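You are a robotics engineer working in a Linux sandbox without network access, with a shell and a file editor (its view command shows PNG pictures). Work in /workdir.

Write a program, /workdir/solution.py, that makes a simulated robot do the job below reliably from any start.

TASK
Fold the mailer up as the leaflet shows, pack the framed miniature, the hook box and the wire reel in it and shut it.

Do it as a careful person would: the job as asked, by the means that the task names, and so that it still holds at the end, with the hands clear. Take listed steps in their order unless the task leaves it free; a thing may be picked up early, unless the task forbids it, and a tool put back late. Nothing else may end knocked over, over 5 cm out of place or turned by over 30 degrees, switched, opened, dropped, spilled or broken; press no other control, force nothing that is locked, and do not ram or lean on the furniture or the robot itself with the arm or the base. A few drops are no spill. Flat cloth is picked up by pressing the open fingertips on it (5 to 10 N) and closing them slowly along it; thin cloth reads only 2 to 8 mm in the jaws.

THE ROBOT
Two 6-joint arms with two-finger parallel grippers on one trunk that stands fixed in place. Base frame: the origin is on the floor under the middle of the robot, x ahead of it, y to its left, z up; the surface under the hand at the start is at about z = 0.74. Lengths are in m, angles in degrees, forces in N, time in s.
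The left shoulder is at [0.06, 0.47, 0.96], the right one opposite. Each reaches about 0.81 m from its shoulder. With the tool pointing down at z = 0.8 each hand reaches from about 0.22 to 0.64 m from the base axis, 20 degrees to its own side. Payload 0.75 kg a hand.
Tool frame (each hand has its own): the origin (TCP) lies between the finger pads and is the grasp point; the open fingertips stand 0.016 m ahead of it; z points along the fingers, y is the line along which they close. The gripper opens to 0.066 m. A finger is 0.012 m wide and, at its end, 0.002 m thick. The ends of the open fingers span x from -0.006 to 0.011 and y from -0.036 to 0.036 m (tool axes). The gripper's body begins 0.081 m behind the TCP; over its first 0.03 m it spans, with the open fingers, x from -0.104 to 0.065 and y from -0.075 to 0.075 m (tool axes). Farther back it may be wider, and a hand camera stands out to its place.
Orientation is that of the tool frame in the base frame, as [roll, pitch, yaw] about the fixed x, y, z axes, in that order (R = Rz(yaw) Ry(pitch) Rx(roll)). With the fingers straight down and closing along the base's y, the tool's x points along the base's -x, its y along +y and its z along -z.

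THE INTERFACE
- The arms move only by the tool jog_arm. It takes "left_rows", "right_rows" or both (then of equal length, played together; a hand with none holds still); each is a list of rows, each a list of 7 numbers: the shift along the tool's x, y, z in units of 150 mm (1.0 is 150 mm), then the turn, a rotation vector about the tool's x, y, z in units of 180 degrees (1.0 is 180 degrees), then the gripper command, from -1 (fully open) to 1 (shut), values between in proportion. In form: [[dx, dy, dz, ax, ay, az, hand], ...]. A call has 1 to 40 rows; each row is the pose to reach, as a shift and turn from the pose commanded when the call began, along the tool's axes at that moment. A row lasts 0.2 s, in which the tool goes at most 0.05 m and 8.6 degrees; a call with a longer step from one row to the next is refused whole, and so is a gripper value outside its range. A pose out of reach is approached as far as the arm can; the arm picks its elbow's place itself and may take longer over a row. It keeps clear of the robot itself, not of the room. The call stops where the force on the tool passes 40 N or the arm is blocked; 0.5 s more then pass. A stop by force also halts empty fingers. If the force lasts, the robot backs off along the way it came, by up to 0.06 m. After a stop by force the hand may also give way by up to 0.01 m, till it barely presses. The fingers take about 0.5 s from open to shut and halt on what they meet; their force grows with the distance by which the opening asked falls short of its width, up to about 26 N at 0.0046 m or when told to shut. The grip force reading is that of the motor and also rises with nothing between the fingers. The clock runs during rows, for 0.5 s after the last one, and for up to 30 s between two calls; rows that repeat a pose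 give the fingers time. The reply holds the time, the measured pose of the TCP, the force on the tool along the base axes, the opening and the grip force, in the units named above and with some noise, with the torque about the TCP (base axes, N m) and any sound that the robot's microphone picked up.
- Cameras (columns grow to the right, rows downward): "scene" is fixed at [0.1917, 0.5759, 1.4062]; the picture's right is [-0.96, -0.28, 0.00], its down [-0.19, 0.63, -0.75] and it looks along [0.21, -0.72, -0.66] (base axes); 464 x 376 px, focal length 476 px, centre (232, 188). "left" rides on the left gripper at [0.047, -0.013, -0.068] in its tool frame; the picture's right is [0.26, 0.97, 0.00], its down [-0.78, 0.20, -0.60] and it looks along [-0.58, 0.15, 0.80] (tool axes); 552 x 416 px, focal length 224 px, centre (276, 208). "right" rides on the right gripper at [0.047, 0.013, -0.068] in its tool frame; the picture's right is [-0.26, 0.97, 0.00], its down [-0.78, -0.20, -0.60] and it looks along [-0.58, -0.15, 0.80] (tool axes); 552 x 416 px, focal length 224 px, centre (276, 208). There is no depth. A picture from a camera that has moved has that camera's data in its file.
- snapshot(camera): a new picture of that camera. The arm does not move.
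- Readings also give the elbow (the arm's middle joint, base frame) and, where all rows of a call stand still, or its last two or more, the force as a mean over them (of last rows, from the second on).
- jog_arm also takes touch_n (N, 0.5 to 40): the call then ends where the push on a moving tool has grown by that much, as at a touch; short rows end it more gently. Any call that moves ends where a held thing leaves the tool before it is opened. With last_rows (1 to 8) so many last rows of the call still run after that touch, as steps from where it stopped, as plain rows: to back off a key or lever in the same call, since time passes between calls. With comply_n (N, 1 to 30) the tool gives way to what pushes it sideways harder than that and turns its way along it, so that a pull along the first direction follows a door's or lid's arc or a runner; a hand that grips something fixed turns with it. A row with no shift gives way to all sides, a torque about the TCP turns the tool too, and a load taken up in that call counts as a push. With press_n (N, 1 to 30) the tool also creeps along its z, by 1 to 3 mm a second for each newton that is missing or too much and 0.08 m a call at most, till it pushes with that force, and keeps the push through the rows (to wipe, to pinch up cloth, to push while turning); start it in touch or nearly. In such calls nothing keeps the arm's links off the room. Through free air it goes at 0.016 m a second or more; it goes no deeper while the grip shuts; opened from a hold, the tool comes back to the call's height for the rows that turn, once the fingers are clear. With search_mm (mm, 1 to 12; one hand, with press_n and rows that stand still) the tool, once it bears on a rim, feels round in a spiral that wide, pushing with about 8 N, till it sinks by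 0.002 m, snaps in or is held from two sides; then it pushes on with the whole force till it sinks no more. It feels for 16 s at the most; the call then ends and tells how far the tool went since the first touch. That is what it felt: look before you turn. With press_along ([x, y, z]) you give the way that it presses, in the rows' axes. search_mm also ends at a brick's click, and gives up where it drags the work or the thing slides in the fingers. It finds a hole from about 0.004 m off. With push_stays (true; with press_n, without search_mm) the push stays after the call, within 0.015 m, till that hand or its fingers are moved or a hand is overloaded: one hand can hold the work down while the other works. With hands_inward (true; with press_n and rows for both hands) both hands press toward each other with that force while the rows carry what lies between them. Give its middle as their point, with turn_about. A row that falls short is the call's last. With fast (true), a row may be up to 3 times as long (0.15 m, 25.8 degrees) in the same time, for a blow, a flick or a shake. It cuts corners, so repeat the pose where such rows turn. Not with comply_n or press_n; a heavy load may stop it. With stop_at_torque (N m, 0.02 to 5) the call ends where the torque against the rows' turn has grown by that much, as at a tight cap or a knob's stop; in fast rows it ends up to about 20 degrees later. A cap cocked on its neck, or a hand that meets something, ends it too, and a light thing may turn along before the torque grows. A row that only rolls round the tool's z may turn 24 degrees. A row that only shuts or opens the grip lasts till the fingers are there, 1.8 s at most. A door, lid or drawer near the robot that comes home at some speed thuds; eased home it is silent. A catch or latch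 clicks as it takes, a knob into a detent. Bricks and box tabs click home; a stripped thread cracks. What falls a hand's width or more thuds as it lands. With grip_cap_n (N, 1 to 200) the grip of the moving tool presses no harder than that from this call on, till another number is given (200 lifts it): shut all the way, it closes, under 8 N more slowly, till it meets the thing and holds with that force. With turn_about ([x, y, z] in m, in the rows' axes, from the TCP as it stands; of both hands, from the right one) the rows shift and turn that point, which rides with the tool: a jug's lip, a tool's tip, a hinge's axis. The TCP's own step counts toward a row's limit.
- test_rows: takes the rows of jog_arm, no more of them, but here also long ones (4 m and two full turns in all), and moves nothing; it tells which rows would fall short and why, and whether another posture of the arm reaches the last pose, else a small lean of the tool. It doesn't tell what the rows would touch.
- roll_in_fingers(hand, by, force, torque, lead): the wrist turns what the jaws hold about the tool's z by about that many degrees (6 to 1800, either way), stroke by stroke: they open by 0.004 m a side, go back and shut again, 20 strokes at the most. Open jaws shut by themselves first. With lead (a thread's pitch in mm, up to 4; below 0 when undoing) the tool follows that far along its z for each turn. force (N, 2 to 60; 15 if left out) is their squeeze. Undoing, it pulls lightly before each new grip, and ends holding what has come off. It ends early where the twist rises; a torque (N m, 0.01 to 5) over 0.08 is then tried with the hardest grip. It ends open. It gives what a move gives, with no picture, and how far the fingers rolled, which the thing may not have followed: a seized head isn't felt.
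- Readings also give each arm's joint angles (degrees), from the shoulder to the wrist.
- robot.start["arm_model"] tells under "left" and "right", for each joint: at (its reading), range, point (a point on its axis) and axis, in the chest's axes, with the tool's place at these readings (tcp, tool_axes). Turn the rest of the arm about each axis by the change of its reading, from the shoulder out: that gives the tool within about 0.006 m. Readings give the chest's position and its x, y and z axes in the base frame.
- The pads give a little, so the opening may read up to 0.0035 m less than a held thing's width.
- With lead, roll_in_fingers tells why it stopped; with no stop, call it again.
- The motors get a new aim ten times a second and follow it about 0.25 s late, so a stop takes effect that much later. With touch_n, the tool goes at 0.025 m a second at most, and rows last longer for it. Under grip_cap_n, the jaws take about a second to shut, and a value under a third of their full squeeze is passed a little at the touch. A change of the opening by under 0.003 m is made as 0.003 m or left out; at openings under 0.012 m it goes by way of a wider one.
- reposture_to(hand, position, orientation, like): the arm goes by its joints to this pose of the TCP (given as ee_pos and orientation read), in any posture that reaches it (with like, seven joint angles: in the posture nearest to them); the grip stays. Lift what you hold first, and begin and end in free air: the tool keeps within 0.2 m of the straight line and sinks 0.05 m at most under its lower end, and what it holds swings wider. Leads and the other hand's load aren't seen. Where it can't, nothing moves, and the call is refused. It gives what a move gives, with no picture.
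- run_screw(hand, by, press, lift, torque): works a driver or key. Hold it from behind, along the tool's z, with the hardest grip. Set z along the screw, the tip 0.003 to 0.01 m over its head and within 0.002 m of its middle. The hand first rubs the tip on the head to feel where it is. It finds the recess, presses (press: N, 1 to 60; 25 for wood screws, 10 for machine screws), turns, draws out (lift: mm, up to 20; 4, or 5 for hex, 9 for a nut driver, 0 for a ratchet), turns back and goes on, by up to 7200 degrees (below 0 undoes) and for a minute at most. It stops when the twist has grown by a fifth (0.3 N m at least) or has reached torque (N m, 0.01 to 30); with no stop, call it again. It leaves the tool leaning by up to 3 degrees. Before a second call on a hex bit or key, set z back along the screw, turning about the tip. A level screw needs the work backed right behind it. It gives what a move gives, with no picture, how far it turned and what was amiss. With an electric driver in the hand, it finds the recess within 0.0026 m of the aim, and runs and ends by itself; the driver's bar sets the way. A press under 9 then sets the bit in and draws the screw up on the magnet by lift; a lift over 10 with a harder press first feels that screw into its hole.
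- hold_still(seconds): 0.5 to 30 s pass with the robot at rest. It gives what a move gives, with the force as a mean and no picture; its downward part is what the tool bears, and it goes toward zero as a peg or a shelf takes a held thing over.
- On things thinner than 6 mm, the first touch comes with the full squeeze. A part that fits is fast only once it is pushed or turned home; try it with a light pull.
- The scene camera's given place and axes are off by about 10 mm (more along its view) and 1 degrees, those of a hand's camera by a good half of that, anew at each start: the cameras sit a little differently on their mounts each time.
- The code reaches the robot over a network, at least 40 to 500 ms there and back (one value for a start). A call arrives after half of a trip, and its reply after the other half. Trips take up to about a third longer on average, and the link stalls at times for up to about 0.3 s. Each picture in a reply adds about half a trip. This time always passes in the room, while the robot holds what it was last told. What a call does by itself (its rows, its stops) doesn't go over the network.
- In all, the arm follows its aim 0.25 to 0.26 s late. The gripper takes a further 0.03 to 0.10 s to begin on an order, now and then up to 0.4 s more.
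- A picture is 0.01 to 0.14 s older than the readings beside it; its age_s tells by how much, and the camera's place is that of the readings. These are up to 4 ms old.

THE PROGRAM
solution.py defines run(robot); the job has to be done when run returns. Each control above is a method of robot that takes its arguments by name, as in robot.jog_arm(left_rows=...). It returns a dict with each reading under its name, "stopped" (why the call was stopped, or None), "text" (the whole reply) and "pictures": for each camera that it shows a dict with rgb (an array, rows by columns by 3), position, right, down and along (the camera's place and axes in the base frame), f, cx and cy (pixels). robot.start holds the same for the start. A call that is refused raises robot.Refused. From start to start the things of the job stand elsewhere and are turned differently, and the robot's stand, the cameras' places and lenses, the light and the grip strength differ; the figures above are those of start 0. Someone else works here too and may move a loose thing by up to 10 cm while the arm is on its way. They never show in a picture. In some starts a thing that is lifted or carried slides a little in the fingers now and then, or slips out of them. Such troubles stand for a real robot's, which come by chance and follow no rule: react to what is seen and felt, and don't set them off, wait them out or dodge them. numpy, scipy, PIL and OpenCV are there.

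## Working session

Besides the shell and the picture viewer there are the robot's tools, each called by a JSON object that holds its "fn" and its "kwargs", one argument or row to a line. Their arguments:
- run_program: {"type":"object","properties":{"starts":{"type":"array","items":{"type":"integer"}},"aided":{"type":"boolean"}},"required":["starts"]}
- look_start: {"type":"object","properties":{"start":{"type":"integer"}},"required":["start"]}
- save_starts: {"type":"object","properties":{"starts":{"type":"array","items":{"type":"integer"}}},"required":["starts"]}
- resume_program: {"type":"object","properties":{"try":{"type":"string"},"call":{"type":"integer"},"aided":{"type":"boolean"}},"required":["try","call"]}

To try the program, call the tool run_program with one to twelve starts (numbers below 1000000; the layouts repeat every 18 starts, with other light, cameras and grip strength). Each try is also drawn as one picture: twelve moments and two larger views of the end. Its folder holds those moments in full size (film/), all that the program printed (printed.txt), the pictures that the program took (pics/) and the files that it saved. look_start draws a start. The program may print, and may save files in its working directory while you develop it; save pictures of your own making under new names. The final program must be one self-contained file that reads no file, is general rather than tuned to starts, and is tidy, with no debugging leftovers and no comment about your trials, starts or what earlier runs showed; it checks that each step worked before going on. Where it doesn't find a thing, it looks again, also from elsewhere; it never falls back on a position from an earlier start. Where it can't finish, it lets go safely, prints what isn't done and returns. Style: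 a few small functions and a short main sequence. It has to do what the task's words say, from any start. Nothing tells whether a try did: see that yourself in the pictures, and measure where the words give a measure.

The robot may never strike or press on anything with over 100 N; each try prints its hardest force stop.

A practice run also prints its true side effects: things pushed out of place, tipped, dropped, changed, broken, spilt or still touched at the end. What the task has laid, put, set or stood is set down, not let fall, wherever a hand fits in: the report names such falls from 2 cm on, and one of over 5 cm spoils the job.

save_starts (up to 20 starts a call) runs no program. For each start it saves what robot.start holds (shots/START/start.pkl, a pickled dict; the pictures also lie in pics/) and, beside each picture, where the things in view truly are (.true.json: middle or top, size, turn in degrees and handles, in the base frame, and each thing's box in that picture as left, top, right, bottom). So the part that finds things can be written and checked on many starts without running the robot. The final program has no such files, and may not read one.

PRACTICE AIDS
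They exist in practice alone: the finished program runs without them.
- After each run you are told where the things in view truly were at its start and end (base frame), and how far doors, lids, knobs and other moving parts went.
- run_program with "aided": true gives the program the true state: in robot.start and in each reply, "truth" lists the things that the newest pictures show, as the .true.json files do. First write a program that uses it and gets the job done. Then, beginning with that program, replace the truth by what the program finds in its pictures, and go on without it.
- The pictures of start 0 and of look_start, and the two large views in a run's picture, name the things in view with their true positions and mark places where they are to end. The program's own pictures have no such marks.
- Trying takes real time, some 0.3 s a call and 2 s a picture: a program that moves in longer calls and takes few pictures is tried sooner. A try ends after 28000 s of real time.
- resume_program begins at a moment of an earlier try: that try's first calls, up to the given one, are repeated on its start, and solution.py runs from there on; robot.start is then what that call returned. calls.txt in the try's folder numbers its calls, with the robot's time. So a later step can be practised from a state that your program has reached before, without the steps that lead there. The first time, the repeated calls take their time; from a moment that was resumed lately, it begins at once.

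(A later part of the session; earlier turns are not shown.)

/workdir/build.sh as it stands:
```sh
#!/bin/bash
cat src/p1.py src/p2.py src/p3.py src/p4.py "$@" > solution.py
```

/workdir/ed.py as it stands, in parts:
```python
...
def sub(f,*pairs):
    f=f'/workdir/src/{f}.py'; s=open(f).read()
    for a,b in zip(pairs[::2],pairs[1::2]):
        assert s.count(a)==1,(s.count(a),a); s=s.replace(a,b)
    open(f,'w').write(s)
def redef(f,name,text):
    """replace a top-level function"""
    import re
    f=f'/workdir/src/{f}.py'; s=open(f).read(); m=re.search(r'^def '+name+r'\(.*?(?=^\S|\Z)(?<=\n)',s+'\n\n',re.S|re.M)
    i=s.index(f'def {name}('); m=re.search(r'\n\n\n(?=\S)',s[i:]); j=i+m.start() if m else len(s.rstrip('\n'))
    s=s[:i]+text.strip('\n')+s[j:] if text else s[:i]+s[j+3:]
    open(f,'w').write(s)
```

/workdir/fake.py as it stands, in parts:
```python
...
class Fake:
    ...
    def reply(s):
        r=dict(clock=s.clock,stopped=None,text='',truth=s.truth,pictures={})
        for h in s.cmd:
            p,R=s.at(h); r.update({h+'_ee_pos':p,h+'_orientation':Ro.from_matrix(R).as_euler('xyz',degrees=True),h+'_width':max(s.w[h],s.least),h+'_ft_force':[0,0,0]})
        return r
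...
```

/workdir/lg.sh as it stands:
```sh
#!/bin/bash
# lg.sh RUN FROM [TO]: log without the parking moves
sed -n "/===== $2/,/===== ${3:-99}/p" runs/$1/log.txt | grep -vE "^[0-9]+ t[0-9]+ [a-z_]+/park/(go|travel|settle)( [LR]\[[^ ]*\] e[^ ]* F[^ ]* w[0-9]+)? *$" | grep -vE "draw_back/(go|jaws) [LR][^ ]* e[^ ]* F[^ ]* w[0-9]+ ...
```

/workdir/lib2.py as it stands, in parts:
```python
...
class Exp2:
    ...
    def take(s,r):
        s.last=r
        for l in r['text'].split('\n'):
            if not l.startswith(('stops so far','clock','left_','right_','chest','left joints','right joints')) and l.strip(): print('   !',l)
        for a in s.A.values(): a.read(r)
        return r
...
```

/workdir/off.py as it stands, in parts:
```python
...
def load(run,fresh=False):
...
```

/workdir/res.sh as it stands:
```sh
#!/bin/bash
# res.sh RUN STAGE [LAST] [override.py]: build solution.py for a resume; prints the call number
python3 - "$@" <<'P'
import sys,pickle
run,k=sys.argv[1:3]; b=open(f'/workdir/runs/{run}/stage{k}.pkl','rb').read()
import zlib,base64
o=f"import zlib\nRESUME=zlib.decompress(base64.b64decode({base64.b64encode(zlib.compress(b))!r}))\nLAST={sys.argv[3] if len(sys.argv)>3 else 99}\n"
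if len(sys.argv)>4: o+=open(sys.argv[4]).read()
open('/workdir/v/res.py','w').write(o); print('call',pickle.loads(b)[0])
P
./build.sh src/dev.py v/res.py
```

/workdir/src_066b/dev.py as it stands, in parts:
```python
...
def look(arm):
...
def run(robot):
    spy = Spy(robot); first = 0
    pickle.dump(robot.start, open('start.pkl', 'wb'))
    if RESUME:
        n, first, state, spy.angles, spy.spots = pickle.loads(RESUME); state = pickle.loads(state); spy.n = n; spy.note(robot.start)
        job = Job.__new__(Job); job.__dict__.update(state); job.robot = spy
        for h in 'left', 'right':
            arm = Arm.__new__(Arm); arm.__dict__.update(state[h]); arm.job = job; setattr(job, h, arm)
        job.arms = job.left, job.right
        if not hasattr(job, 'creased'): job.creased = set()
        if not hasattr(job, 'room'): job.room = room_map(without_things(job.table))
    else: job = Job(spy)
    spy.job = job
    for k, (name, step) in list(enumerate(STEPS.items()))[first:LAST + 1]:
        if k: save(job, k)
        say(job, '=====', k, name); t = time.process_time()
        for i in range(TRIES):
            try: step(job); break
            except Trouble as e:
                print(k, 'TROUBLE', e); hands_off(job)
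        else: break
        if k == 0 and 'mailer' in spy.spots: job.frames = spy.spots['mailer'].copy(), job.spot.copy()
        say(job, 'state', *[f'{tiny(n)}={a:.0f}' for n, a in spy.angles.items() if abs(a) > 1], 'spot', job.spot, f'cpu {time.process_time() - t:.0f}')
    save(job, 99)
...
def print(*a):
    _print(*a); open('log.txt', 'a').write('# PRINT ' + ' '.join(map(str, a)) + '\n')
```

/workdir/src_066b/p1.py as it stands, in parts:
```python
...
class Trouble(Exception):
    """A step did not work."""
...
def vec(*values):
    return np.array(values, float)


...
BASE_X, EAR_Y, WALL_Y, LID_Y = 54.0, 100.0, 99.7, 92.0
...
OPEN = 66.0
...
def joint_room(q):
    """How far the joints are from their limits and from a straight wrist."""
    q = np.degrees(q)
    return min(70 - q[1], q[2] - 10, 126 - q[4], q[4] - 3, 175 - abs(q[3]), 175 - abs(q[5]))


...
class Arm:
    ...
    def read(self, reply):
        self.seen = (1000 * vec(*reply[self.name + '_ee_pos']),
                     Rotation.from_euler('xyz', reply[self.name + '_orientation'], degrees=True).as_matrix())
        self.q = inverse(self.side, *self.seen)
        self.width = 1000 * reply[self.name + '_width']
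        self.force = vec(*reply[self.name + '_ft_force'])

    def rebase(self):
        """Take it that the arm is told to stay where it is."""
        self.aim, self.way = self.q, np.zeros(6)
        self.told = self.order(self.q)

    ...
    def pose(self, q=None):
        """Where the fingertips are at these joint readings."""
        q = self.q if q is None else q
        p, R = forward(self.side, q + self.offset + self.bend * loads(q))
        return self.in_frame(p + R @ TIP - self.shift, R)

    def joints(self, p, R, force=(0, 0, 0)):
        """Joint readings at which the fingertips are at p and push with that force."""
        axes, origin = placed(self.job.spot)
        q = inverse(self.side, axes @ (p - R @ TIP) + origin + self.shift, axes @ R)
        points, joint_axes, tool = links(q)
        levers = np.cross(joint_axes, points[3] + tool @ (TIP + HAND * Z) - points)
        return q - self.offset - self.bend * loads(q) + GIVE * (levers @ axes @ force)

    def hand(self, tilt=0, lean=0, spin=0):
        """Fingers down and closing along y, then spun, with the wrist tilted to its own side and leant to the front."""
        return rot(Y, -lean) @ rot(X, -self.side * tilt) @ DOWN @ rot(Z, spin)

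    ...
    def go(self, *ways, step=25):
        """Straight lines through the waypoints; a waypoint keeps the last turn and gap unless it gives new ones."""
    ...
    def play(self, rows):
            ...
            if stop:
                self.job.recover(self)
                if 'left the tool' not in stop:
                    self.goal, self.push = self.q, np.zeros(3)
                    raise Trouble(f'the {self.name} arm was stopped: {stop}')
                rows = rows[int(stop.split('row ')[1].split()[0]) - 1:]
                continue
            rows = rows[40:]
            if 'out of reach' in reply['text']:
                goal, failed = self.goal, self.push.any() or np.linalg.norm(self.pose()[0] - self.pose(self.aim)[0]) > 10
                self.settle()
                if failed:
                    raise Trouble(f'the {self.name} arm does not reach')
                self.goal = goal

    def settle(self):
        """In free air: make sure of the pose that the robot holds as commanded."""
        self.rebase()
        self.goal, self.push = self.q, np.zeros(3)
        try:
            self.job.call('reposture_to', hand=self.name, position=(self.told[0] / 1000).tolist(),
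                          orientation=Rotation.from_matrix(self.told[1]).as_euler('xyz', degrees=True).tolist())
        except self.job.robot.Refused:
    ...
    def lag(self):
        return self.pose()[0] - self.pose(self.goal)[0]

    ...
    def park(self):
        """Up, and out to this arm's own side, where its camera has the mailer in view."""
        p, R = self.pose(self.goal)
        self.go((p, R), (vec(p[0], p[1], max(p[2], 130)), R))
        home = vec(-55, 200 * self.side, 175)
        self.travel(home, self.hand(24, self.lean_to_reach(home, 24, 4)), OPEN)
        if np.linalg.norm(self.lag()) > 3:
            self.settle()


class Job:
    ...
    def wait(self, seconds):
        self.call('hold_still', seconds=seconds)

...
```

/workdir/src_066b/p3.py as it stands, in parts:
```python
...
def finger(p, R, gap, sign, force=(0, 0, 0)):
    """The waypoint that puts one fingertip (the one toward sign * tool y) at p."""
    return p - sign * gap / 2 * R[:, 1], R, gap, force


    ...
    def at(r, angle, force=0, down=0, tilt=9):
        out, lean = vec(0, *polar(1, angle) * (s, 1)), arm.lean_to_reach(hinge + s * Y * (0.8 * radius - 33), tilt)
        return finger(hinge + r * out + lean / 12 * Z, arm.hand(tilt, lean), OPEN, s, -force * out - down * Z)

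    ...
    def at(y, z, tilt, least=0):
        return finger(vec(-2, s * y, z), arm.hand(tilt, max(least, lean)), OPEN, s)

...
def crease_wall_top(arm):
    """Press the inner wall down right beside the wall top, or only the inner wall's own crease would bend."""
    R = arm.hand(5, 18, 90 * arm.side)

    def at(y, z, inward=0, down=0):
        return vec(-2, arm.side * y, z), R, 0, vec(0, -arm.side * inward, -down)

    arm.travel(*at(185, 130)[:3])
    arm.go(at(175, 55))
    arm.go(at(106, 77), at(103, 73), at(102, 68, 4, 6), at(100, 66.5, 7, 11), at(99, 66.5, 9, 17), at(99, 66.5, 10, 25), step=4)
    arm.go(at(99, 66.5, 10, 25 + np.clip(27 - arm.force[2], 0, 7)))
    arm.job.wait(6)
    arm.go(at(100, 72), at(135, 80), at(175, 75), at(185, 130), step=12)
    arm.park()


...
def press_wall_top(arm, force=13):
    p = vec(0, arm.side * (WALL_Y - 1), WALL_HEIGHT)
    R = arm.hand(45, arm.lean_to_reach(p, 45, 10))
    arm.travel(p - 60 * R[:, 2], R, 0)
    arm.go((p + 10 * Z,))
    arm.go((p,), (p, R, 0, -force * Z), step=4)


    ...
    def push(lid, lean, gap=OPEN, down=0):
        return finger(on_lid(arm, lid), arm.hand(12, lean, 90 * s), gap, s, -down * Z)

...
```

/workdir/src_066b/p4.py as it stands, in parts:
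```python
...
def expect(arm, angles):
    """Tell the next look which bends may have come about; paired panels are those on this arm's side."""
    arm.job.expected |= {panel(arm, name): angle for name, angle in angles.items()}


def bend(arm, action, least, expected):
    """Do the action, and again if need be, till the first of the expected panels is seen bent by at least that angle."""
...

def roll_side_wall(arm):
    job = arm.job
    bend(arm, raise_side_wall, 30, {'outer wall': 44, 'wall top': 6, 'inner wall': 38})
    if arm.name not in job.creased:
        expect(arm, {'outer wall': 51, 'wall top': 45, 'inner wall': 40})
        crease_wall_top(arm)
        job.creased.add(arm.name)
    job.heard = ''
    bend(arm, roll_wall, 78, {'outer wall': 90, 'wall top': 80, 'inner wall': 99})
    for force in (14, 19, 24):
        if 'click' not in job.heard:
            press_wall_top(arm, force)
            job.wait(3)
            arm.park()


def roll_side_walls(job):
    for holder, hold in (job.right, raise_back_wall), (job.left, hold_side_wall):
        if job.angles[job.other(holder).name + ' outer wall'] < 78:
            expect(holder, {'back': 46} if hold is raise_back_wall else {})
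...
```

```bash
cd /workdir && W=260 ./lg.sh 069_start158 1 3 | sed -E 's/approached as far as the arm can//' | cut -c1-210 | head -100
```

```text
# ===== 1 bring the blank within reach
116 more_views/snap 
# look err [ 1.   1.2 -0. ] 
118 press/go R[0,-1,13] e[0,-1,-2] F[0,0,2] w66 
119 press/go R[0,-1,2] e[0,-1,-1] F[1,1,12] w66 
120 slide_to/go R[-75,37,2] e[16,2,-1] F[4,-7,9] w66 M[-79,26,6,1,0]
# state spot [365. -15.   0.] cpu 0
# ===== 2 fold the back ears
126 more_views/snap 
# look err [ 0.2  0.2 -0.2] 
128 press/go R[-2,-26,13] e[0,-1,-2] F[-1,0,2] w0 
129 press/go R[-4,-26,3] e[-2,-1,0] F[-1,1,21] w0 
131 more_views/snap 
# look err [ 1.1  0.6 -0.4] 
133 lift_flap/go L[78,122,12] e[0,0,-2] F[1,0,1] w66 
134 lift_flap/go L[77,118,4] e[-1,3,-2] F[-7,7,8] w66 
135 lift_flap/go L[77,116,4] e[-2,1,-3] F[4,-2,14] w65 
136 lift_flap/go L[77,116,4] e[-2,0,-2] F[1,7,3] w66 
137 lift_flap/go L[79,114,7] e[1,-2,1] F[4,7,-2] w66 Lbe=3
138 lift_flap/go L[79,103,36] e[0,-1,-1] F[4,5,1] w66 Lbe=39
139 lift_flap/wait R[-4,-28,2] e[-1,-2,-1] F[1,0,21] w0 
140 lift_flap/go L[74,129,19] e[-1,2,-2] F[0,-1,2] w66 Lbe=18
141 fold_back_ear/go L[75,114,20] e[0,2,-2] F[-7,0,2] w66 
142 over_bend/go L[81,56,24] e[2,3,3] F[-6,2,1] w30 Lbe=146
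143 over_bend/wait L[81,56,23] e[2,3,2] F[-7,1,2] w31 R[-4,-28,2] e[-1,-2,-1] F[1,-1,22] w0 Lbe=148
144 over_bend/go L[77,85,47] e[0,2,-1] F[10,-1,-3] w62 Lbe=87
148 more_views/snap 
# look err [ 0.4 -0.1 -0.1] Lbe 92/87 
152 more_views/snap 
# look err [ 0.2 -0.2 -0.1] Lbe 92/87 
154 press/go L[-4,25,13] e[-2,0,-2] F[2,-1,2] w0 
155 press/go L[-3,26,1] e[-1,1,-2] F[3,-1,18] w0 
157 more_views/snap 
# look err [0.5 1.4 0.2] Lbe 92/87 
159 lift_flap/go R[81,-123,13] e[1,-1,-1] F[0,0,2] w66 
160 lift_flap/go R[81,-118,4] e[1,-2,-1] F[-1,-13,7] w66 
161 lift_flap/go R[81,-118,3] e[1,-3,-2] F[0,1,13] w65 
162 lift_flap/go R[81,-117,4] e[1,-2,-1] F[1,-8,-1] w66 
163 lift_flap/go R[82,-115,5] e[2,1,0] F[2,-10,-1] w66 M[-2,4,1,1,0]
164 lift_flap/go R[82,-106,33] e[2,-2,-3] F[1,-7,-1] w66 Rbe=34
165 lift_flap/wait L[-3,27,1] e[-2,3,-2] F[1,1,20] w0 
166 lift_flap/go R[77,-128,18] e[-3,0,-2] F[1,5,-2] w66 !right hand out of reach, : row 12 (row 12: the arm can't take that pose from this posture; short by 0.008 m and 2.0 de Rbe=15
167 go/settle 
168 fold_back_ear/go R[74,-126,19] e[-6,-14,-1] F[1,2,-1] w66 !right hand out of reach, : row 1 (row 1: the arm can't take that pose from this posture; short by 0.009 m and 2.0 degr 
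169 go/settle 
# PRINT the right arm does not reach
176 more_views/snap 
179 more_views/snap 
# look err [ 2.   2.1 -0.3] Rbe 7/15 
183 lift_flap/go R[79,-123,13] e[-1,0,0] F[0,0,2] w66 
184 lift_flap/go R[79,-115,5] e[-1,0,0] F[-1,-9,3] w66 
185 lift_flap/go R[79,-116,4] e[-1,-1,-1] F[-1,3,11] w64 
186 lift_flap/go R[79,-115,4] e[-1,0,-1] F[0,-7,1] w66 
187 lift_flap/go R[80,-114,6] e[0,1,1] F[0,-11,-1] w66 
188 lift_flap/go R[78,-100,35] e[-2,4,-1] F[0,-3,-3] w66 Rbe=50 M[-2,1,1,1,0]
189 lift_flap/wait L[-3,23,1] e[-2,4,-2] F[-1,2,21] w0 
190 lift_flap/go R[78,-128,19] e[-2,-1,-2] F[0,5,-3] w66 !right hand out of reach, : row 12 (row 12: the arm can't take that pose from this posture; short by 0.007 m and 2.0 de Rbe=26
191 go/settle 
192 fold_back_ear/go R[76,-127,20] e[-4,-15,-1] F[1,3,-2] w66 !right hand out of reach, : row 1 (row 1: the arm can't take that pose from this posture; short by 0.009 m and 2.0 degr 
193 go/settle 
# PRINT the right arm does not reach
200 more_views/snap 
203 more_views/snap 
# look err [1.8 3.  0. ] Rbe 20/26 WRONG
207 fold_back_ear/go R[81,-113,20] e[1,-1,0] F[0,-4,4] w66 
208 over_bend/go R[80,-54,21] e[0,-1,-1] F[-1,-4,3] w30 Rbe=158
209 over_bend/wait L[-3,22,1] e[-2,4,-2] F[-1,1,21] w0 R[80,-53,21] e[0,0,0] F[0,-4,2] w30 
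210 over_bend/go R[80,-84,48] e[0,-1,-1] F[1,5,-3] w62 Rbe=94
214 more_views/snap 
# look err [1.1 2.1 0.1] 
# state Rbe=94 Lbe=87 spot [370.1 -27.4 -33.3] cpu 3
# ===== 3 start the front and back walls
# ===== 10 shut the lid
770 more_views/snap 
# look err [ 0.4 -0.3 -0.8] 
772 press_wall_top/go L[1,100,75] e[1,1,-1] F[-2,2,2] w0 
773 press_wall_top/go L[1,99,66] e[1,1,0] F[4,-2,14] w0 
775 more_views/snap 
# look err [ 0.5  1.  -0.3] Lbe 84/90 tuck 71/56 
777 tip_lid/go R[81,-13,142] e[0,2,-3] F[1,1,3] w0 
778 tip_lid/go R[-18,-15,102] e[5,0,2] F[2,0,4] w0 lid=62 M[-4,2,0,1,0] F[-3,38,1,11,0] H[30,-31,-90,11,0] W[-15,-35,88,11,0]
779 tip_lid/wait L[1,98,65] e[0,1,-1] F[2,-2,15] w0 R[-19,-15,101] e[4,0,0] F[2,0,3] w0 Li=97
780 tip_lid/go R[27,-14,214] e[1,1,-1] F[1,1,-3] w0 lid=36
784 more_views/snap 
787 more_views/snap 
792 more_views/snap 
# look err [ 0.6  0.1 -0.4] Lbe 84/90 tuck 71/55 
796 more_views/snap 
# look err [ 0.5  0.3 -0.3] Lbe 84/90 tuck 71/55 
798 shut_lid/go R[-28,-15,137] e[0,0,0] F[0,1,2] w55 lid=41
799 shut_lid/go R[-22,-11,117] e[-7,4,-1] F[-3,-1,4] w35 lid=48 tuck=110
800 shut_lid/go R[-38,-11,83] e[-5,4,1] F[-2,1,4] w39 lid=68 tuck=106
801 shut_lid/go R[-62,-14,71] e[1,1,0] F[0,2,5] w66 lid=91 tuck=88
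802 shut_lid/wait L[1,98,65] e[-1,1,-1] F[2,-1,15] w0 
803 shut_lid/go R[-57,-14,103] e[0,1,-1] F[0,0,-4] w66 
807 more_views/snap 
810 more_views/snap 
815 more_views/snap 
# look err [ 0.8  0.1 -0.8] Lbe 84/90 lid 84/91 
821 press/go R[-30,-15,75] e[1,0,-2] F[0,1,2] w0 
```

```bash
cd /workdir && grep -E "^(166|168|190|192|207) " runs/069_start158/log.txt | cut -c1-400; cat > v/q1.py <<'E'
exec(open('/workdir/off.py').read())
job,S=load('069_start158'); job.spot=vec(370.1,-27.4,-33.3); arm=job.right; s=-1
hinge=vec(80,s*EAR_Y,0)
for tilt in 9,20,26,32:
  for lean in -10,-5,0,6:
    p,R=finger(hinge+vec(0,56*s,3),arm.hand(tilt,lean),OPEN,s)[:2]
    q=arm.joints(p,R); print(tilt,lean,np.degrees(q).round(),round(joint_room(q)))
E
OMP_NUM_THREADS=1 python3 v/q1.py; sed -n 1,40p off.py | cut -c1-200; python3 -c "
import pickle
s=pickle.load(open('/workdir/runs/069_start158/start.pkl','rb'))
for j in s['arm_model']['right']['joints'] if isinstance(s['arm_model']['right'],dict) and 'joints' in s['arm_model']['right'] else [s['arm_model']['right']]: print(j)
" | cut -c1-300
```

```text
166 t305 fold_back_ear/lift_flap/go R[77,-128,18] e[-3,0,-2] F[1,5,-2] w66 !right hand out of reach, approached as far as the arm can: row 12 (row 12: the arm can't take that pose from this posture; short by 0.008 m and 2.0 de Rbe=15
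168 t306 bend/fold_back_ear/go R[74,-126,19] e[-6,-14,-1] F[1,2,-1] w66 !right hand out of reach, approached as far as the arm can: row 1 (row 1: the arm can't take that pose from this posture; short by 0.009 m and 2.0 degr 
190 t351 fold_back_ear/lift_flap/go R[78,-128,19] e[-2,-1,-2] F[0,5,-3] w66 !right hand out of reach, approached as far as the arm can: row 12 (row 12: the arm can't take that pose from this posture; short by 0.007 m and 2.0 de Rbe=26
192 t353 bend/fold_back_ear/go R[76,-127,20] e[-4,-15,-1] F[1,3,-2] w66 !right hand out of reach, approached as far as the arm can: row 1 (row 1: the arm can't take that pose from this posture; short by 0.009 m and 2.0 degr 
207 t384 bend/fold_back_ear/go R[81,-113,20] e[1,-1,0] F[0,-4,4] w66 
9 -10 [ 38.  31. 108.  19.  35.  53.] 32
9 -5 [ 41.  30. 109.  12.  32.  61.] 29
9 0 [ 43.  29. 110.   3.  29.  70.] 26
9 6 [ 47.  29. 112.  -9.  27.  83.] 24
20 -10 [ 36.  27. 117.  39.  23.  33.] 20
20 -5 [ 39.  26. 119.  31.  18.  41.] 15
20 0 [ 42.  25. 120.  18.  14.  54.] 11
20 6 [ 45.  25. 121.  -6.  11.  78.] 8
26 -10 [ 35.  26. 122.  58.  19.  13.] 16
26 -5 [ 38.  25. 123.  55.  13.  16.] 10
26 0 [ 41.  24. 125.  47.   7.  24.] 4
26 6 [ 44.  23. 126.   9.   1.  62.] -2
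32 -10 [ 34.  25. 126.  84.  18. -13.] 15
32 -5 [ 36.  24. 128.  91.  12. -20.] 9
32 0 [ 39.  23. 129. 105.   7. -34.] 4
32 6 [ 43.  23. 131. 150.   3. -80.] 0
"""offline helpers"""
import glob,json,pickle,sys,time
for f in ('p1','p2','p3','p4'): exec(compile(open(f'/workdir/src/{f}.py').read(),f,'exec'))
np.set_printoptions(precision=1,suppress=True,linewidth=170)
class Still:
    Refused=KeyError
    def __init__(s,start): s.start=start
    def reposture_to(s,**k): raise KeyError
def shot(n):
    st=pickle.load(open(f'/workdir/shots/{n}/start.pkl','rb')); T={}
    for f in glob.glob(f'/workdir/shots/{n}/pics/*.true.json'):
        for t in json.load(open(f))['things']: T[t['name']]=t
    return Job(Still(st)),T
def tspot(t,add=0): return vec(t['centre'][0]*1000,t['centre'][1]*1000,t['yaw']+add)
def overlay(view,slabs,pairs=None,sc=1):
    im=cv2.resize(view.rgb.clip(0,255).astype('u1')[...,::-1],None,fx=sc,fy=sc,interpolation=cv2.INTER_CUBIC)
    for p,_,h in slabs:
        for u in view.project(p[view.depth(p)>15]): cv2.circle(im,tuple(np.int32((u+.5)*sc).tolist()),0 if sc<2 else 1,(255,0,0),-1)
    if pairs is not None:
        for u in pairs[2]: cv2.circle(im,tuple(np.int32((u+.5)*sc).tolist()),1,(0,0,255),-1)
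    return im
def sheet(ims,cols,fn='v/a.png',sc=1):
    ims=[cv2.resize(i,None,fx=sc,fy=sc,interpolation=cv2.INTER_AREA) for i in ims]; ims+=[ims[0]*0]*(-len(ims)%cols)
    cv2.imwrite(fn,np.vstack([np.hstack(ims[i:i+cols]) for i in range(0,len(ims),cols)]))
def label(im,t): cv2.putText(im,str(t),(4,22),0,0.7,(255,0,255),2); return im
def loadrun(d):
    d=glob.glob(f'/workdir/runs/{d}')[0]; job=Job(Still(pickle.load(open(d+'/start.pkl','rb')))); S=pickle.load(open(d+'/shots.pkl','rb'))
    F=sorted((f for f in glob.glob(d+'/pics/*.png') if '/000_' not in f),key=lambda f:int(f.split('/')[-1].split('_')[0]))
    for s,f in zip(S,F):
        assert s['cam'] in f; s['file']=f; s['arm']=job.left if s['cam']=='left' else job.right
    return job,S
def getview(s): return View(s['arm'],dict(s['pic'],rgb=cv2.imread(s['file'])[...,::-1]))
def offcal(job,S):
    """the survey, again, from a run's pictures"""
    S=[s for s in S if 'survey' in s['who'] or 'overview' in s['who']]; C=[s for s in S if 'overview' not in s['who']]
    job.spot=search_mailer([View(arm, job.robot.start['pictures'][arm.name]) for arm in job.arms],vec(*WORK_SPOT),{})
    O=[s for s in S if 'overview' in s['who']]
    views=[getview(s) for s in O if s['arm'] is job.right][:4]+[getview(s) for s in O if s['arm'] is job.left][:4]; tips={}; fits=[]
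    for arm in job.arms:
        own=[getview(s) for s in C if s['arm'] is arm][:14]; tips[arm]=find_fingertips(own)
{'at': [24.6, -2.6, 0.0, 90.86, 0.02, 92.86, 24.38], 'range': [[-175.0, 175.0], [-104.0, 70.0], [0.0, 0.0], [2.0, 178.0], [-175.0, 175.0], [-105.0, 126.0], [-175.0, 175.0]], 'point': [[0.06, -0.47, -0.0481], [0.06, -0.47, 0.0], [0.06, -0.47, 0.0], [0.1017, -0.4509, 0.3024], [0.2835, -0.3677, 0.3085]
```

```bash
cd /workdir && cat ed.py | head -30 && python3 - <<'E'
from ed import *
redef('p4','roll_side_wall','''def roll_side_wall(arm):
    """The tabs click as they take. A wall that stands without that is pressed: it then takes, or springs back."""
    job, loose = arm.job, {'outer wall': 51, 'wall top': 45, 'inner wall': 40}
    bend(arm, raise_side_wall, 30, {'outer wall': 44, 'wall top': 6, 'inner wall': 38})
    if arm.name not in job.creased:
        expect(arm, loose)
        crease_wall_top(arm)
        job.creased.add(arm.name)
    job.heard = ''
    for force in 14, 19, 24, None:
        bend(arm, roll_wall, 78, {'outer wall': 90, 'wall top': 80, 'inner wall': 99})
        if 'click' in job.heard or not force:
            return
        expect(arm, loose)
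        press_wall_top(arm, force)
        job.wait(3)
        arm.park()
        look(arm)
''')
sub('p1','''        self.aim, self.way = self.q, np.zeros(6)
''','''        self.aim, self.way, self.sure = self.q, np.zeros(6), True
''','''            if 'out of reach' in reply['text']:
                goal, failed = self.goal, self.push.any() or np.linalg.norm(self.pose()[0] - self.pose(self.aim)[0]) > 10
                self.settle()
                if failed:
                    raise Trouble(f'the {self.name} arm does not reach')
                self.goal = goal
''','''            if 'out of reach' in reply['text']:
                self.fall_short()

    def fall_short(self):
        """The robot only came near a pose; a hand that presses in the right place all the same is left to it."""
        if self.push.any() and np.linalg.norm(self.lag()) < 5:
            self.sure = False
            return
        goal, failed = self.goal, self.push.any() or np.linalg.norm(self.pose()[0] - self.pose(self.aim)[0]) > 10
        self.settle()
        if failed:
            raise Trouble(f'the {self.name} arm does not reach')
        self.goal = goal
''','''        if np.linalg.norm(self.lag()) > 3:
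            self.settle()''','''        if not self.sure or np.linalg.norm(self.lag()) > 3:
            self.settle()''')
sub('dev',"arm.job = job; setattr","arm.job = job; arm.__dict__.setdefault('sure', True); setattr")
E
grep -n "def roll_side_wall" -A 22 src/p4.py | head -30; OMP_NUM_THREADS=1 python3 dry.py 0 2>&1 | tail -3; ./res.sh 069_start159 6 7
```

```text
"""tiny edit helper"""
def sub(f,*pairs):
    f=f'/workdir/src/{f}.py'; s=open(f).read()
    for a,b in zip(pairs[::2],pairs[1::2]):
        assert s.count(a)==1,(s.count(a),a); s=s.replace(a,b)
    open(f,'w').write(s)
def redef(f,name,text):
    """replace a top-level function"""
    import re
    f=f'/workdir/src/{f}.py'; s=open(f).read(); m=re.search(r'^def '+name+r'\(.*?(?=^\S|\Z)(?<=\n)',s+'\n\n',re.S|re.M)
    i=s.index(f'def {name}('); m=re.search(r'\n\n\n(?=\S)',s[i:]); j=i+m.start() if m else len(s.rstrip('\n'))
    s=s[:i]+text.strip('\n')+s[j:] if text else s[:i]+s[j+3:]
    open(f,'w').write(s)
328:def roll_side_wall(arm):
329-    """The tabs click as they take. A wall that stands without that is pressed: it then takes, or springs back."""
330-    job, loose = arm.job, {'outer wall': 51, 'wall top': 45, 'inner wall': 40}
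331-    bend(arm, raise_side_wall, 30, {'outer wall': 44, 'wall top': 6, 'inner wall': 38})
332-    if arm.name not in job.creased:
333-        expect(arm, loose)
334-        crease_wall_top(arm)
335-        job.creased.add(arm.name)
336-    job.heard = ''
337-    for force in 14, 19, 24, None:
338-        bend(arm, roll_wall, 78, {'outer wall': 90, 'wall top': 80, 'inner wall': 99})
339-        if 'click' in job.heard or not force:
340-            return
341-        expect(arm, loose)
342-        press_wall_top(arm, force)
343-        job.wait(3)
344-        arm.park()
345-        look(arm)
346-
347-
348:def roll_side_walls(job):
349-    for holder, hold in (job.right, raise_back_wall), (job.left, hold_side_wall):
350-        if job.angles[job.other(holder).name + ' outer wall'] < 78:
351-            expect(holder, {'back': 46} if hold is raise_back_wall else {})
352-            with held(holder, hold) as arm:
353-                roll_side_wall(arm)
354-
355-
356-def centre_box(job):
357-    """Slide the box to a better spot if there is one; tells whether it did."""
0 clock 1651
call 358
```

{"fn": "resume_program", "kwargs": {
  "try": "069_start159",
  "call": 358,
  "aided": true
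}}

```text
start 159: the program ran to its end; ended at 1118 s after 177 calls; force stops 0; side effects: none; picture: runs/070_start159/film.png
truly, at the start (base frame, m): mailer middle [0.335, -0.147, 0.741], turned -87.0 degrees; framed miniature middle [0.483, 0.092, 0.748], turned -121.0 degrees; mailer inside top [0.339, -0.147, 0.743], turned -87.0 degrees; hook box middle [0.387, -0.427, 0.748], turned 168.0 degrees; wire reel middle [0.491, -0.365, 0.748], turned -72.0 degrees; mailer left wall top middle [0.327, 0.022, 0.741], turned to 0.0 degrees (shut 90.0, open 0.0); mailer left outer wall middle [0.329, -0.012, 0.741], turned to -0.0 degrees (shut 90.0, open 0.0); mailer left inner wall middle [0.325, 0.057, 0.741], turned to 0.0 degrees (shut 90.0, open 0.0); mailer left front ear middle [0.245, -0.028, 0.741], turned to -0.0 degrees (shut 90.0, open 0.0); mailer left back ear middle [0.413, -0.02, 0.741], turned to 0.0 degrees (shut 90.0, open 0.0); mailer front wall middle [0.25, -0.151, 0.741], turned to 0.0 degrees (shut 90.0, open 0.0); mailer back wall middle [0.421, -0.143, 0.741], turned to -0.0 degrees (shut 90.0, open 0.0); mailer left lid wing middle [0.499, -0.024, 0.741], turned to 0.0 degrees (shut 90.0, open 0.0); mailer right inner wall middle [0.345, -0.351, 0.741], turned to 0.0 degrees (shut 90.0, open 0.0); mailer right wall top middle [0.343, -0.317, 0.741], turned to 0.0 degrees (shut 90.0, open 0.0); mailer lid middle [0.504, -0.139, 0.741], turned to -0.0 degrees (shut 90.0, open 0.0)
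truly, at the end (base frame, m): mailer middle [0.375, -0.014, 0.741], turned -92.0 degrees; framed miniature middle [0.49, 0.092, 0.748], turned -116.0 degrees; mailer inside top [0.379, -0.015, 0.743], turned -92.0 degrees; hook box middle [0.387, -0.427, 0.748], turned 168.0 degrees; wire reel middle [0.491, -0.365, 0.748], turned -72.0 degrees; mailer left lid wing middle [0.434, 0.099, 0.857], turned to -0.7 degrees (shut 90.0, open 0.0); mailer left wall top middle [0.377, 0.086, 0.805], turned to 78.4 degrees (shut 90.0, open 0.0); mailer right lid wing middle [0.427, -0.131, 0.857], turned to -0.0 degrees (shut 90.0, open 0.0); mailer left outer wall middle [0.377, 0.089, 0.773], turned to 89.7 degrees (shut 90.0, open 0.0); mailer right wall top middle [0.372, -0.115, 0.805], turned to 81.3 degrees (shut 90.0, open 0.0); mailer left inner wall middle [0.377, 0.082, 0.775], turned to 100.8 degrees (shut 90.0, open 0.0); mailer left back ear middle [0.408, 0.085, 0.772], turned to 89.5 degrees (shut 90.0, open 0.0); mailer right front ear middle [0.341, -0.114, 0.772], turned to 89.5 degrees (shut 90.0, open 0.0); mailer tuck flap middle [0.432, -0.016, 0.937], turned to -0.0 degrees (shut 90.0, open 0.0); mailer right outer wall middle [0.372, -0.118, 0.773], turned to 89.6 degrees (shut 90.0, open 0.0); mailer right inner wall middle [0.372, -0.111, 0.775], turned to 98.0 degrees (shut 90.0, open 0.0)
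truly, parts that move: mailer left wall top turns from 90 (shut) to 0 (open) degrees: 0 at the start, -0.1 to 83.7 on the way, 78.4 at the end; mailer left outer wall turns from 90 (shut) to 0 (open) degrees: -0 at the start, -0.1 to 91.1 on the way, 89.7 at the end; mailer left inner wall turns from 90 (shut) to 0 (open) degrees: 0 at the start, -0.1 to 116.8 on the way, 100.8 at the end; mailer left front ear turns from 90 (shut) to 0 (open) degrees: -0 at the start, -12.4 to 153 on the way, 89.5 at the end; mailer left back ear turns from 90 (shut) to 0 (open) degrees: 0 at the start, 0 to 156.6 on the way, 89.5 at the end; mailer front wall turns from 90 (shut) to 0 (open) degrees: 0 at the start, 0 to 140.9 on the way, 89.3 at the end; mailer back wall turns from 90 (shut) to 0 (open) degrees: -0 at the start, -0 to 91.5 on the way, 89.3 at the end; mailer left lid wing turns from 90 (shut) to 0 (open) degrees: 0 at the start, -2.1 to 0 on the way, -0.7 at the end
```

```bash
cd /workdir; W=200 ./lg.sh 070_start159 6 8 | sed -n '18,75p' | cut -c1-190; grep -n "F\[" runs/069_start159/log.txt | grep -E " F\[[0-9-]+,[0-9-]+,-?[0-9]+,[0-9]+,[0-9]+\]" | cut -c1-220 | head
```

```text
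379 crease_wall_top/go L[-3,177,52] e[-1,2,-3] F[2,1,2] w0 Lo=46 Li=40
380 crease_wall_top/go L[5,101,70] e[7,2,4] F[3,8,32] w0 Lt=21 Lo=91 Lfe=97 Lbe=115 Lw=-2 Rbe=93 M[-1,-5,3,1,0]
381 crease_wall_top/go L[4,101,70] e[6,2,4] F[1,8,31] w0 Lt=26
382 crease_wall_top/wait L[-3,96,66] e[-1,-3,0] F[3,6,26] w0 R[32,-103,25] e[0,-3,-2] F[0,-2,10] w2 Lt=84 Li=36 Lbe=109
383 crease_wall_top/go L[-2,184,128] e[0,-1,-2] F[0,0,-3] w0 Lt=48
388 more_views/snap 
# look err [0.  2.  0.4] 
390 roll_wall/go L[-4,204,56] e[0,0,-1] F[0,-1,2] w66 Lo=52
391 roll_wall/go L[0,87,22] e[2,-1,2] F[-3,5,4] w33 Lt=69 Lo=90 Li=84 Lfe=90 Lbe=92
392 roll_wall/go L[-2,89,21] e[0,-2,0] F[3,-7,-3] w33 Li=86
393 roll_wall/jaws L[-2,92,20] e[0,1,-1] F[2,-4,-2] w23 Lt=73 Li=91
394 roll_wall/go L[-3,94,23] e[-1,-1,-1] F[2,-7,-3] w26 
395 roll_wall/jaws L[-2,95,23] e[0,0,-1] F[2,-5,-1] w17 Lt=75 Li=95 Lbe=90
396 rock_wall/go L[-4,98,40] e[-2,0,-8] F[0,-1,0] w15 !stopped in row 6 (left hand): the held thing left the tool; the commanded pose is now the measured one Lt=72 Li=98 M[6,0,-1,3,1]
397 recover/go R[32,-101,25] e[0,-1,-2] F[-1,0,10] w2 
398 rock_wall/go L[-5,99,44] e[-3,1,-4] F[2,-4,-4] w15 
399 rock_wall/jaws L[-4,100,44] e[-2,2,-4] F[2,-4,0] w9 Lt=69 Li=111
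400 rock_wall/go L[-4,102,40] e[-2,0,-8] F[-1,3,13] w13 M[6,0,-1,1,0]
401 rock_wall/wait L[-4,102,40] e[-2,0,-8] F[0,2,13] w13 R[32,-101,25] e[0,-1,-2] F[1,1,10] w2 
402 rock_wall/go L[-3,101,43] e[-1,0,2] F[0,1,1] w13 M[7,0,-1,3,1]
403 roll_wall/jaws L[-2,101,44] e[0,-1,4] F[1,0,0] w12 Lt=67 Li=113
404 rock_wall/go L[-6,97,49] e[-4,-1,-4] F[2,-6,-3] w16 Lt=63 Li=101
405 rock_wall/jaws L[-5,99,48] e[-3,1,-5] F[2,-5,-4] w8 Lt=66 Li=114 M[7,-2,-2,2,0]
406 rock_wall/go L[-5,100,46] e[-3,-2,-7] F[0,1,14] w13 Lt=67 Li=113
407 rock_wall/wait L[-5,100,46] e[-3,-2,-7] F[-1,2,14] w13 R[33,-103,25] e[1,-3,-2] F[0,0,10] w2 
408 rock_wall/go L[-4,99,50] e[-2,-2,4] F[-3,7,1] w12 Lt=65 Li=115
409 roll_wall/jaws L[0,99,51] e[2,-2,6] F[0,-1,0] w14 Li=113 Rbe=92 M[9,-2,-2,2,0]
410 rock_wall/go L[-4,98,49] e[-2,0,-2] F[3,-6,-2] w15 Li=100
411 rock_wall/jaws L[-4,99,49] e[-2,1,-2] F[2,-4,0] w9 Lt=67 Li=113
412 rock_wall/go L[-4,100,46] e[-2,-2,-5] F[-1,3,18] w14 
413 rock_wall/wait L[-4,100,46] e[-2,-2,-5] F[0,3,17] w14 R[33,-104,25] e[1,-4,-2] F[0,-2,12] w2 
414 rock_wall/go L[-4,99,52] e[-2,-2,5] F[-1,5,0] w13 Lt=63 Li=117 Ro=2 M[9,-2,-2,4,1]
415 roll_wall/jaws L[-2,99,53] e[0,-3,7] F[-2,1,1] w16 Lt=65 Li=109 M[10,-2,-3,1,0]
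417 draw_back/jaws L[-2,98,53] e[0,-3,7] F[1,-1,-1] w50 Lt=59 Lo=87 Li=85
418 draw_back/go L[-30,78,104] e[0,0,-2] F[0,0,-2] w50 Lt=48 Li=67 Lfe=85
422 more_views/snap 
# look err [-0.6  1.   0.9] 
424 roll_wall/go L[-6,205,52] e[-2,1,-5] F[0,-1,2] w66 Lo=52
425 roll_wall/go L[-1,89,19] e[1,1,-1] F[-3,6,3] w33 Lt=62 Lo=88 Li=94 Lfe=89
426 roll_wall/go L[-2,91,18] e[0,0,-3] F[3,-6,-3] w33 Li=97
427 roll_wall/jaws L[-2,92,18] e[0,1,-3] F[2,-4,0] w25 Li=101
428 roll_wall/go L[-4,94,20] e[-2,-1,-4] F[3,-6,-2] w25 
429 roll_wall/jaws L[-3,96,20] e[-1,1,-4] F[3,-5,0] w15 Lt=65 Lo=90 Li=107
430 rock_wall/go L[-4,98,44] e[-2,0,-4] F[2,-5,-3] w15 Li=103
431 rock_wall/jaws L[-4,99,45] e[-2,1,-3] F[0,-1,-1] w8 Li=114
432 rock_wall/go L[-4,101,43] e[-2,-1,-5] F[0,1,15] w12 Lt=67
433 rock_wall/wait L[-4,101,43] e[-2,-1,-5] F[-1,2,14] w12 R[32,-102,25] e[1,-4,-3] F[0,-2,10] w2 
434 rock_wall/go L[-3,100,45] e[-1,-1,2] F[-1,1,1] w12 
435 roll_wall/jaws L[-2,99,46] e[0,-3,3] F[1,0,0] w16 Lt=64 Li=109
436 rock_wall/go L[-4,99,45] e[-2,1,-8] F[-1,0,0] w15 !stopped in row 4 (left hand): the held thing left the tool; the commanded pose is now the measured one Lt=66 Li=104 M[8,-1,-1,2,0]
437 recover/go R[32,-103,25] e[1,-5,-3] F[2,0,8] w2 
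438 rock_wall/go L[-5,98,49] e[-3,0,-4] F[4,-6,-2] w16 Li=100
439 rock_wall/jaws L[-5,100,48] e[-3,2,-5] F[1,-3,-3] w9 Lt=68 Li=112
440 rock_wall/go L[-5,101,46] e[-3,-1,-7] F[0,1,15] w13 Lt=75 Li=105
441 rock_wall/wait L[-5,101,46] e[-3,-1,-7] F[-1,1,14] w13 R[32,-103,25] e[1,-5,-3] F[1,-2,8] w2 
442 rock_wall/go L[-4,100,48] e[-2,-1,2] F[0,-1,0] w13 
443 roll_wall/jaws L[-1,99,52] e[1,-2,6] F[-1,4,-1] w15 
444 rock_wall/go L[-3,99,48] e[-1,1,-3] F[3,-5,-3] w15 
1:1 t1 __init__/settle M[335,-147,3,1,0] F[483,92,-121,8,0] H[387,-427,168,8,0] W[491,-365,-72,8,0]
291:317 t646 hold_front_wall/pinch/jaws L[-59,50,40] e[-1,-2,-1] F[-3,5,1] w2 front=85 back=44 F[111,149,-118,8,0]
341:365 t749 raise_back_wall/steer_back_wall/go R[28,-102,26] e[1,-2,-2] F[1,1,2] w2 back=90 M[4,1,-2,2,0] F[108,155,-114,8,0]
```

```bash
cd /workdir && W=200 ./lg.sh 070_start159 6 8 | sed -n '76,112p' | cut -c1-190
```

```text
445 rock_wall/jaws L[-4,100,48] e[-2,2,-3] F[1,-3,0] w9 Lt=73 Li=107
446 rock_wall/go L[-4,101,46] e[-2,-2,-5] F[0,1,17] w15 Lt=76 Li=104
447 rock_wall/wait L[-4,101,46] e[-2,-2,-5] F[0,0,17] w15 R[31,-104,25] e[1,-6,-3] F[1,-1,10] w2 
448 rock_wall/go L[-4,100,51] e[-2,-2,5] F[-2,2,1] w14 Lt=73 Li=107 M[7,-2,-2,4,1]
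449 roll_wall/jaws L[0,99,53] e[2,-2,7] F[0,3,0] w16 M[8,-2,-2,2,0]
456 more_views/snap 
# look err [-0.1 -0.   0.8] Lt 80/72 
457 press_wall_top/travel L[-11,143,103] e[-4,2,-5] F[-1,0,2] w0 
458 press_wall_top/go L[1,100,73] e[1,2,-3] F[-3,3,2] w0 
459 press_wall_top/go L[2,97,69] e[2,-2,3] F[3,-2,18] w0 !heard: click, click Lt=80 Li=100
460 roll_side_wall/wait L[2,97,68] e[2,-1,2] F[2,-1,18] w0 R[31,-102,25] e[1,-5,-3] F[0,-1,11] w2 
462 park/travel L[-56,200,173] e[-1,0,-2] F[3,-4,0] w66 front=88
464 more_views/snap 
# look err [ 0.1  0.1 -0.2] 
465 draw_back/go R[32,-97,26] e[1,0,-1] F[0,-2,-2] w2 M[5,4,0,3,1]
466 draw_back/jaws R[32,-96,27] e[2,1,0] F[0,-1,-2] w34 M[5,5,0,1,0]
472 more_views/snap 
# look err [-0.8  0.1  0.5] 
474 pinch/go L[-20,99,39] e[-1,0,-2] F[-3,3,2] w44 
475 pinch/jaws L[-19,99,39] e[0,-1,-2] F[-1,3,1] w17 
476 pinch/jaws L[-19,99,39] e[0,-1,-2] F[-2,3,2] w8 M[6,-2,-1,2,0]
477 pinch/go L[-19,99,39] e[0,-1,-2] F[1,-3,12] w8 
479 more_views/snap 
# look err [-0.1  0.1  0.8] 
481 raise_side_wall/go R[-3,-215,18] e[-1,-1,-1] F[-3,-1,3] w66 
482 raise_side_wall/go R[0,-51,86] e[3,-1,2] F[0,-5,1] w66 Ri=72 Rt=11 Ro=80
483 raise_side_wall/wait L[-20,101,39] e[-1,0,-2] F[1,-3,13] w8 M[6,1,0,1,0]
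484 raise_side_wall/go R[-2,-148,141] e[0,-1,1] F[0,0,-3] w66 Ri=40 Rt=2
488 more_views/snap 
# look err [-0.4  0.3 -0.2] 
490 crease_wall_top/go R[-2,-176,55] e[0,-1,0] F[1,1,2] w0 Ri=44 Ro=47
491 crease_wall_top/go R[-2,-95,64] e[0,4,-2] F[5,-1,16] w0 Ri=41 Rt=98 Ro=89
492 crease_wall_top/go R[-2,-95,64] e[0,4,-2] F[7,0,20] w0 
493 crease_wall_top/wait L[-20,100,39] e[-1,1,-2] F[1,-2,13] w8 R[-3,-95,64] e[-1,4,-2] F[7,-1,21] w0 Rbe=89
494 crease_wall_top/go R[-3,-184,130] e[-1,1,0] F[0,0,-3] w0 Rt=58
498 more_views/snap 
# look err [-0.1 -0.6  0.6] 
```

```bash
cd /workdir && python3 - <<'E'
from ed import *
sub('p3','''    arm.go(at(99, 66.5, 10, 25 + np.clip(27 - arm.force[2], 0, 7)))
''','''    if arm.lag()[2] > 2:  # the wall top still stands on end under the fingers
        arm.go(at(97, 66.5, 14, 20), at(97, 66.5, 14, 25), at(99, 66.5, 10, 25))
    arm.go(at(99, 66.5, 10, 25 + np.clip(27 - arm.force[2], 0, 7)))
''')
E
./res.sh 069_start159 6 6
```

```text
call 358
```

{"fn": "resume_program", "kwargs": {
  "try": "069_start159",
  "call": 358,
  "aided": true
}}

```text
start 159: the program ran to its end; ended at 1467 s after 364 calls; force stops 1, the hardest at 40 N; side effects: none; picture: runs/071_start159/film.png
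truly, at the start (base frame, m): mailer middle [0.335, -0.147, 0.741], turned -87.0 degrees; framed miniature middle [0.483, 0.092, 0.748], turned -121.0 degrees; mailer inside top [0.339, -0.147, 0.743], turned -87.0 degrees; hook box middle [0.387, -0.427, 0.748], turned 168.0 degrees; wire reel middle [0.491, -0.365, 0.748], turned -72.0 degrees; mailer left wall top middle [0.327, 0.022, 0.741], turned to 0.0 degrees (shut 90.0, open 0.0); mailer left outer wall middle [0.329, -0.012, 0.741], turned to -0.0 degrees (shut 90.0, open 0.0); mailer left inner wall middle [0.325, 0.057, 0.741], turned to 0.0 degrees (shut 90.0, open 0.0); mailer left front ear middle [0.245, -0.028, 0.741], turned to -0.0 degrees (shut 90.0, open 0.0); mailer left back ear middle [0.413, -0.02, 0.741], turned to 0.0 degrees (shut 90.0, open 0.0); mailer front wall middle [0.25, -0.151, 0.741], turned to 0.0 degrees (shut 90.0, open 0.0); mailer back wall middle [0.421, -0.143, 0.741], turned to -0.0 degrees (shut 90.0, open 0.0); mailer left lid wing middle [0.499, -0.024, 0.741], turned to 0.0 degrees (shut 90.0, open 0.0); mailer right inner wall middle [0.345, -0.351, 0.741], turned to 0.0 degrees (shut 90.0, open 0.0); mailer right wall top middle [0.343, -0.317, 0.741], turned to 0.0 degrees (shut 90.0, open 0.0); mailer lid middle [0.504, -0.139, 0.741], turned to -0.0 degrees (shut 90.0, open 0.0)
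truly, at the end (base frame, m): mailer middle [0.378, -0.054, 0.779], turned -104.0 degrees; framed miniature middle [0.489, 0.092, 0.748], turned -116.0 degrees; hook box middle [0.387, -0.427, 0.748], turned 168.0 degrees; wire reel middle [0.491, -0.365, 0.748], turned -72.0 degrees; mailer left front ear middle [0.398, 0.045, 0.83], turned to 87.4 degrees (shut 90.0, open 0.0); mailer right front ear middle [0.351, -0.152, 0.83], turned to 85.9 degrees (shut 90.0, open 0.0); mailer right inner wall middle [0.34, -0.251, 0.79], turned to 24.8 degrees (shut 90.0, open 0.0); mailer left wall top middle [0.447, 0.076, 0.817], turned to 42.9 degrees (shut 90.0, open 0.0); mailer right wall top middle [0.338, -0.219, 0.78], turned to 0.6 degrees (shut 90.0, open 0.0); mailer left inner wall middle [0.448, 0.045, 0.826], turned to 68.3 degrees (shut 90.0, open 0.0); mailer left outer wall middle [0.423, 0.062, 0.797], turned to 51.7 degrees (shut 90.0, open 0.0); mailer right outer wall middle [0.346, -0.185, 0.779], turned to 0.4 degrees (shut 90.0, open 0.0); mailer front wall middle [0.355, -0.048, 0.843], turned to 77.0 degrees (shut 90.0, open 0.0); mailer left back ear middle [0.469, 0.027, 0.765], turned to 90.0 degrees (shut 90.0, open 0.0); mailer right back ear middle [0.421, -0.169, 0.766], turned to 85.6 degrees (shut 90.0, open 0.0); mailer left lid wing middle [0.555, 0.021, 0.743], turned to 2.8 degrees (shut 90.0, open 0.0)
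truly, parts that move: mailer left wall top turns from 90 (shut) to 0 (open) degrees: 0 at the start, -2.7 to 77.7 on the way, 42.9 at the end; mailer left outer wall turns from 90 (shut) to 0 (open) degrees: -0 at the start, -0 to 91.3 on the way, 51.7 at the end; mailer left inner wall turns from 90 (shut) to 0 (open) degrees: 0 at the start, 0 to 133.8 on the way, 68.3 at the end; mailer left front ear turns from 90 (shut) to 0 (open) degrees: -0 at the start, -0 to 125.1 on the way, 87.4 at the end; mailer left back ear turns from 90 (shut) to 0 (open) degrees: 0 at the start, 0 to 122.8 on the way, 90 at the end; mailer front wall turns from 90 (shut) to 0 (open) degrees: 0 at the start, 0 to 83 on the way, 77 at the end; mailer back wall turns from 90 (shut) to 0 (open) degrees: -0 at the start, -0 to 92.5 on the way, 43.6 at the end; mailer left lid wing turns from 90 (shut) to 0 (open) degrees: 0 at the start, -2.9 to 14.2 on the way, 2.8 at the end
6 TROUBLE the left outer wall panel is not bent far enough
TIPPED
the left arm was stopped: stopped in row 34 (left hand): the force on the tool passed its limit at 40 N (the readings are from after the stop); the commanded pose is now the measured one
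6 TROUBLE the mailer is not in sight
6 TROUBLE the mailer is not in sight
```

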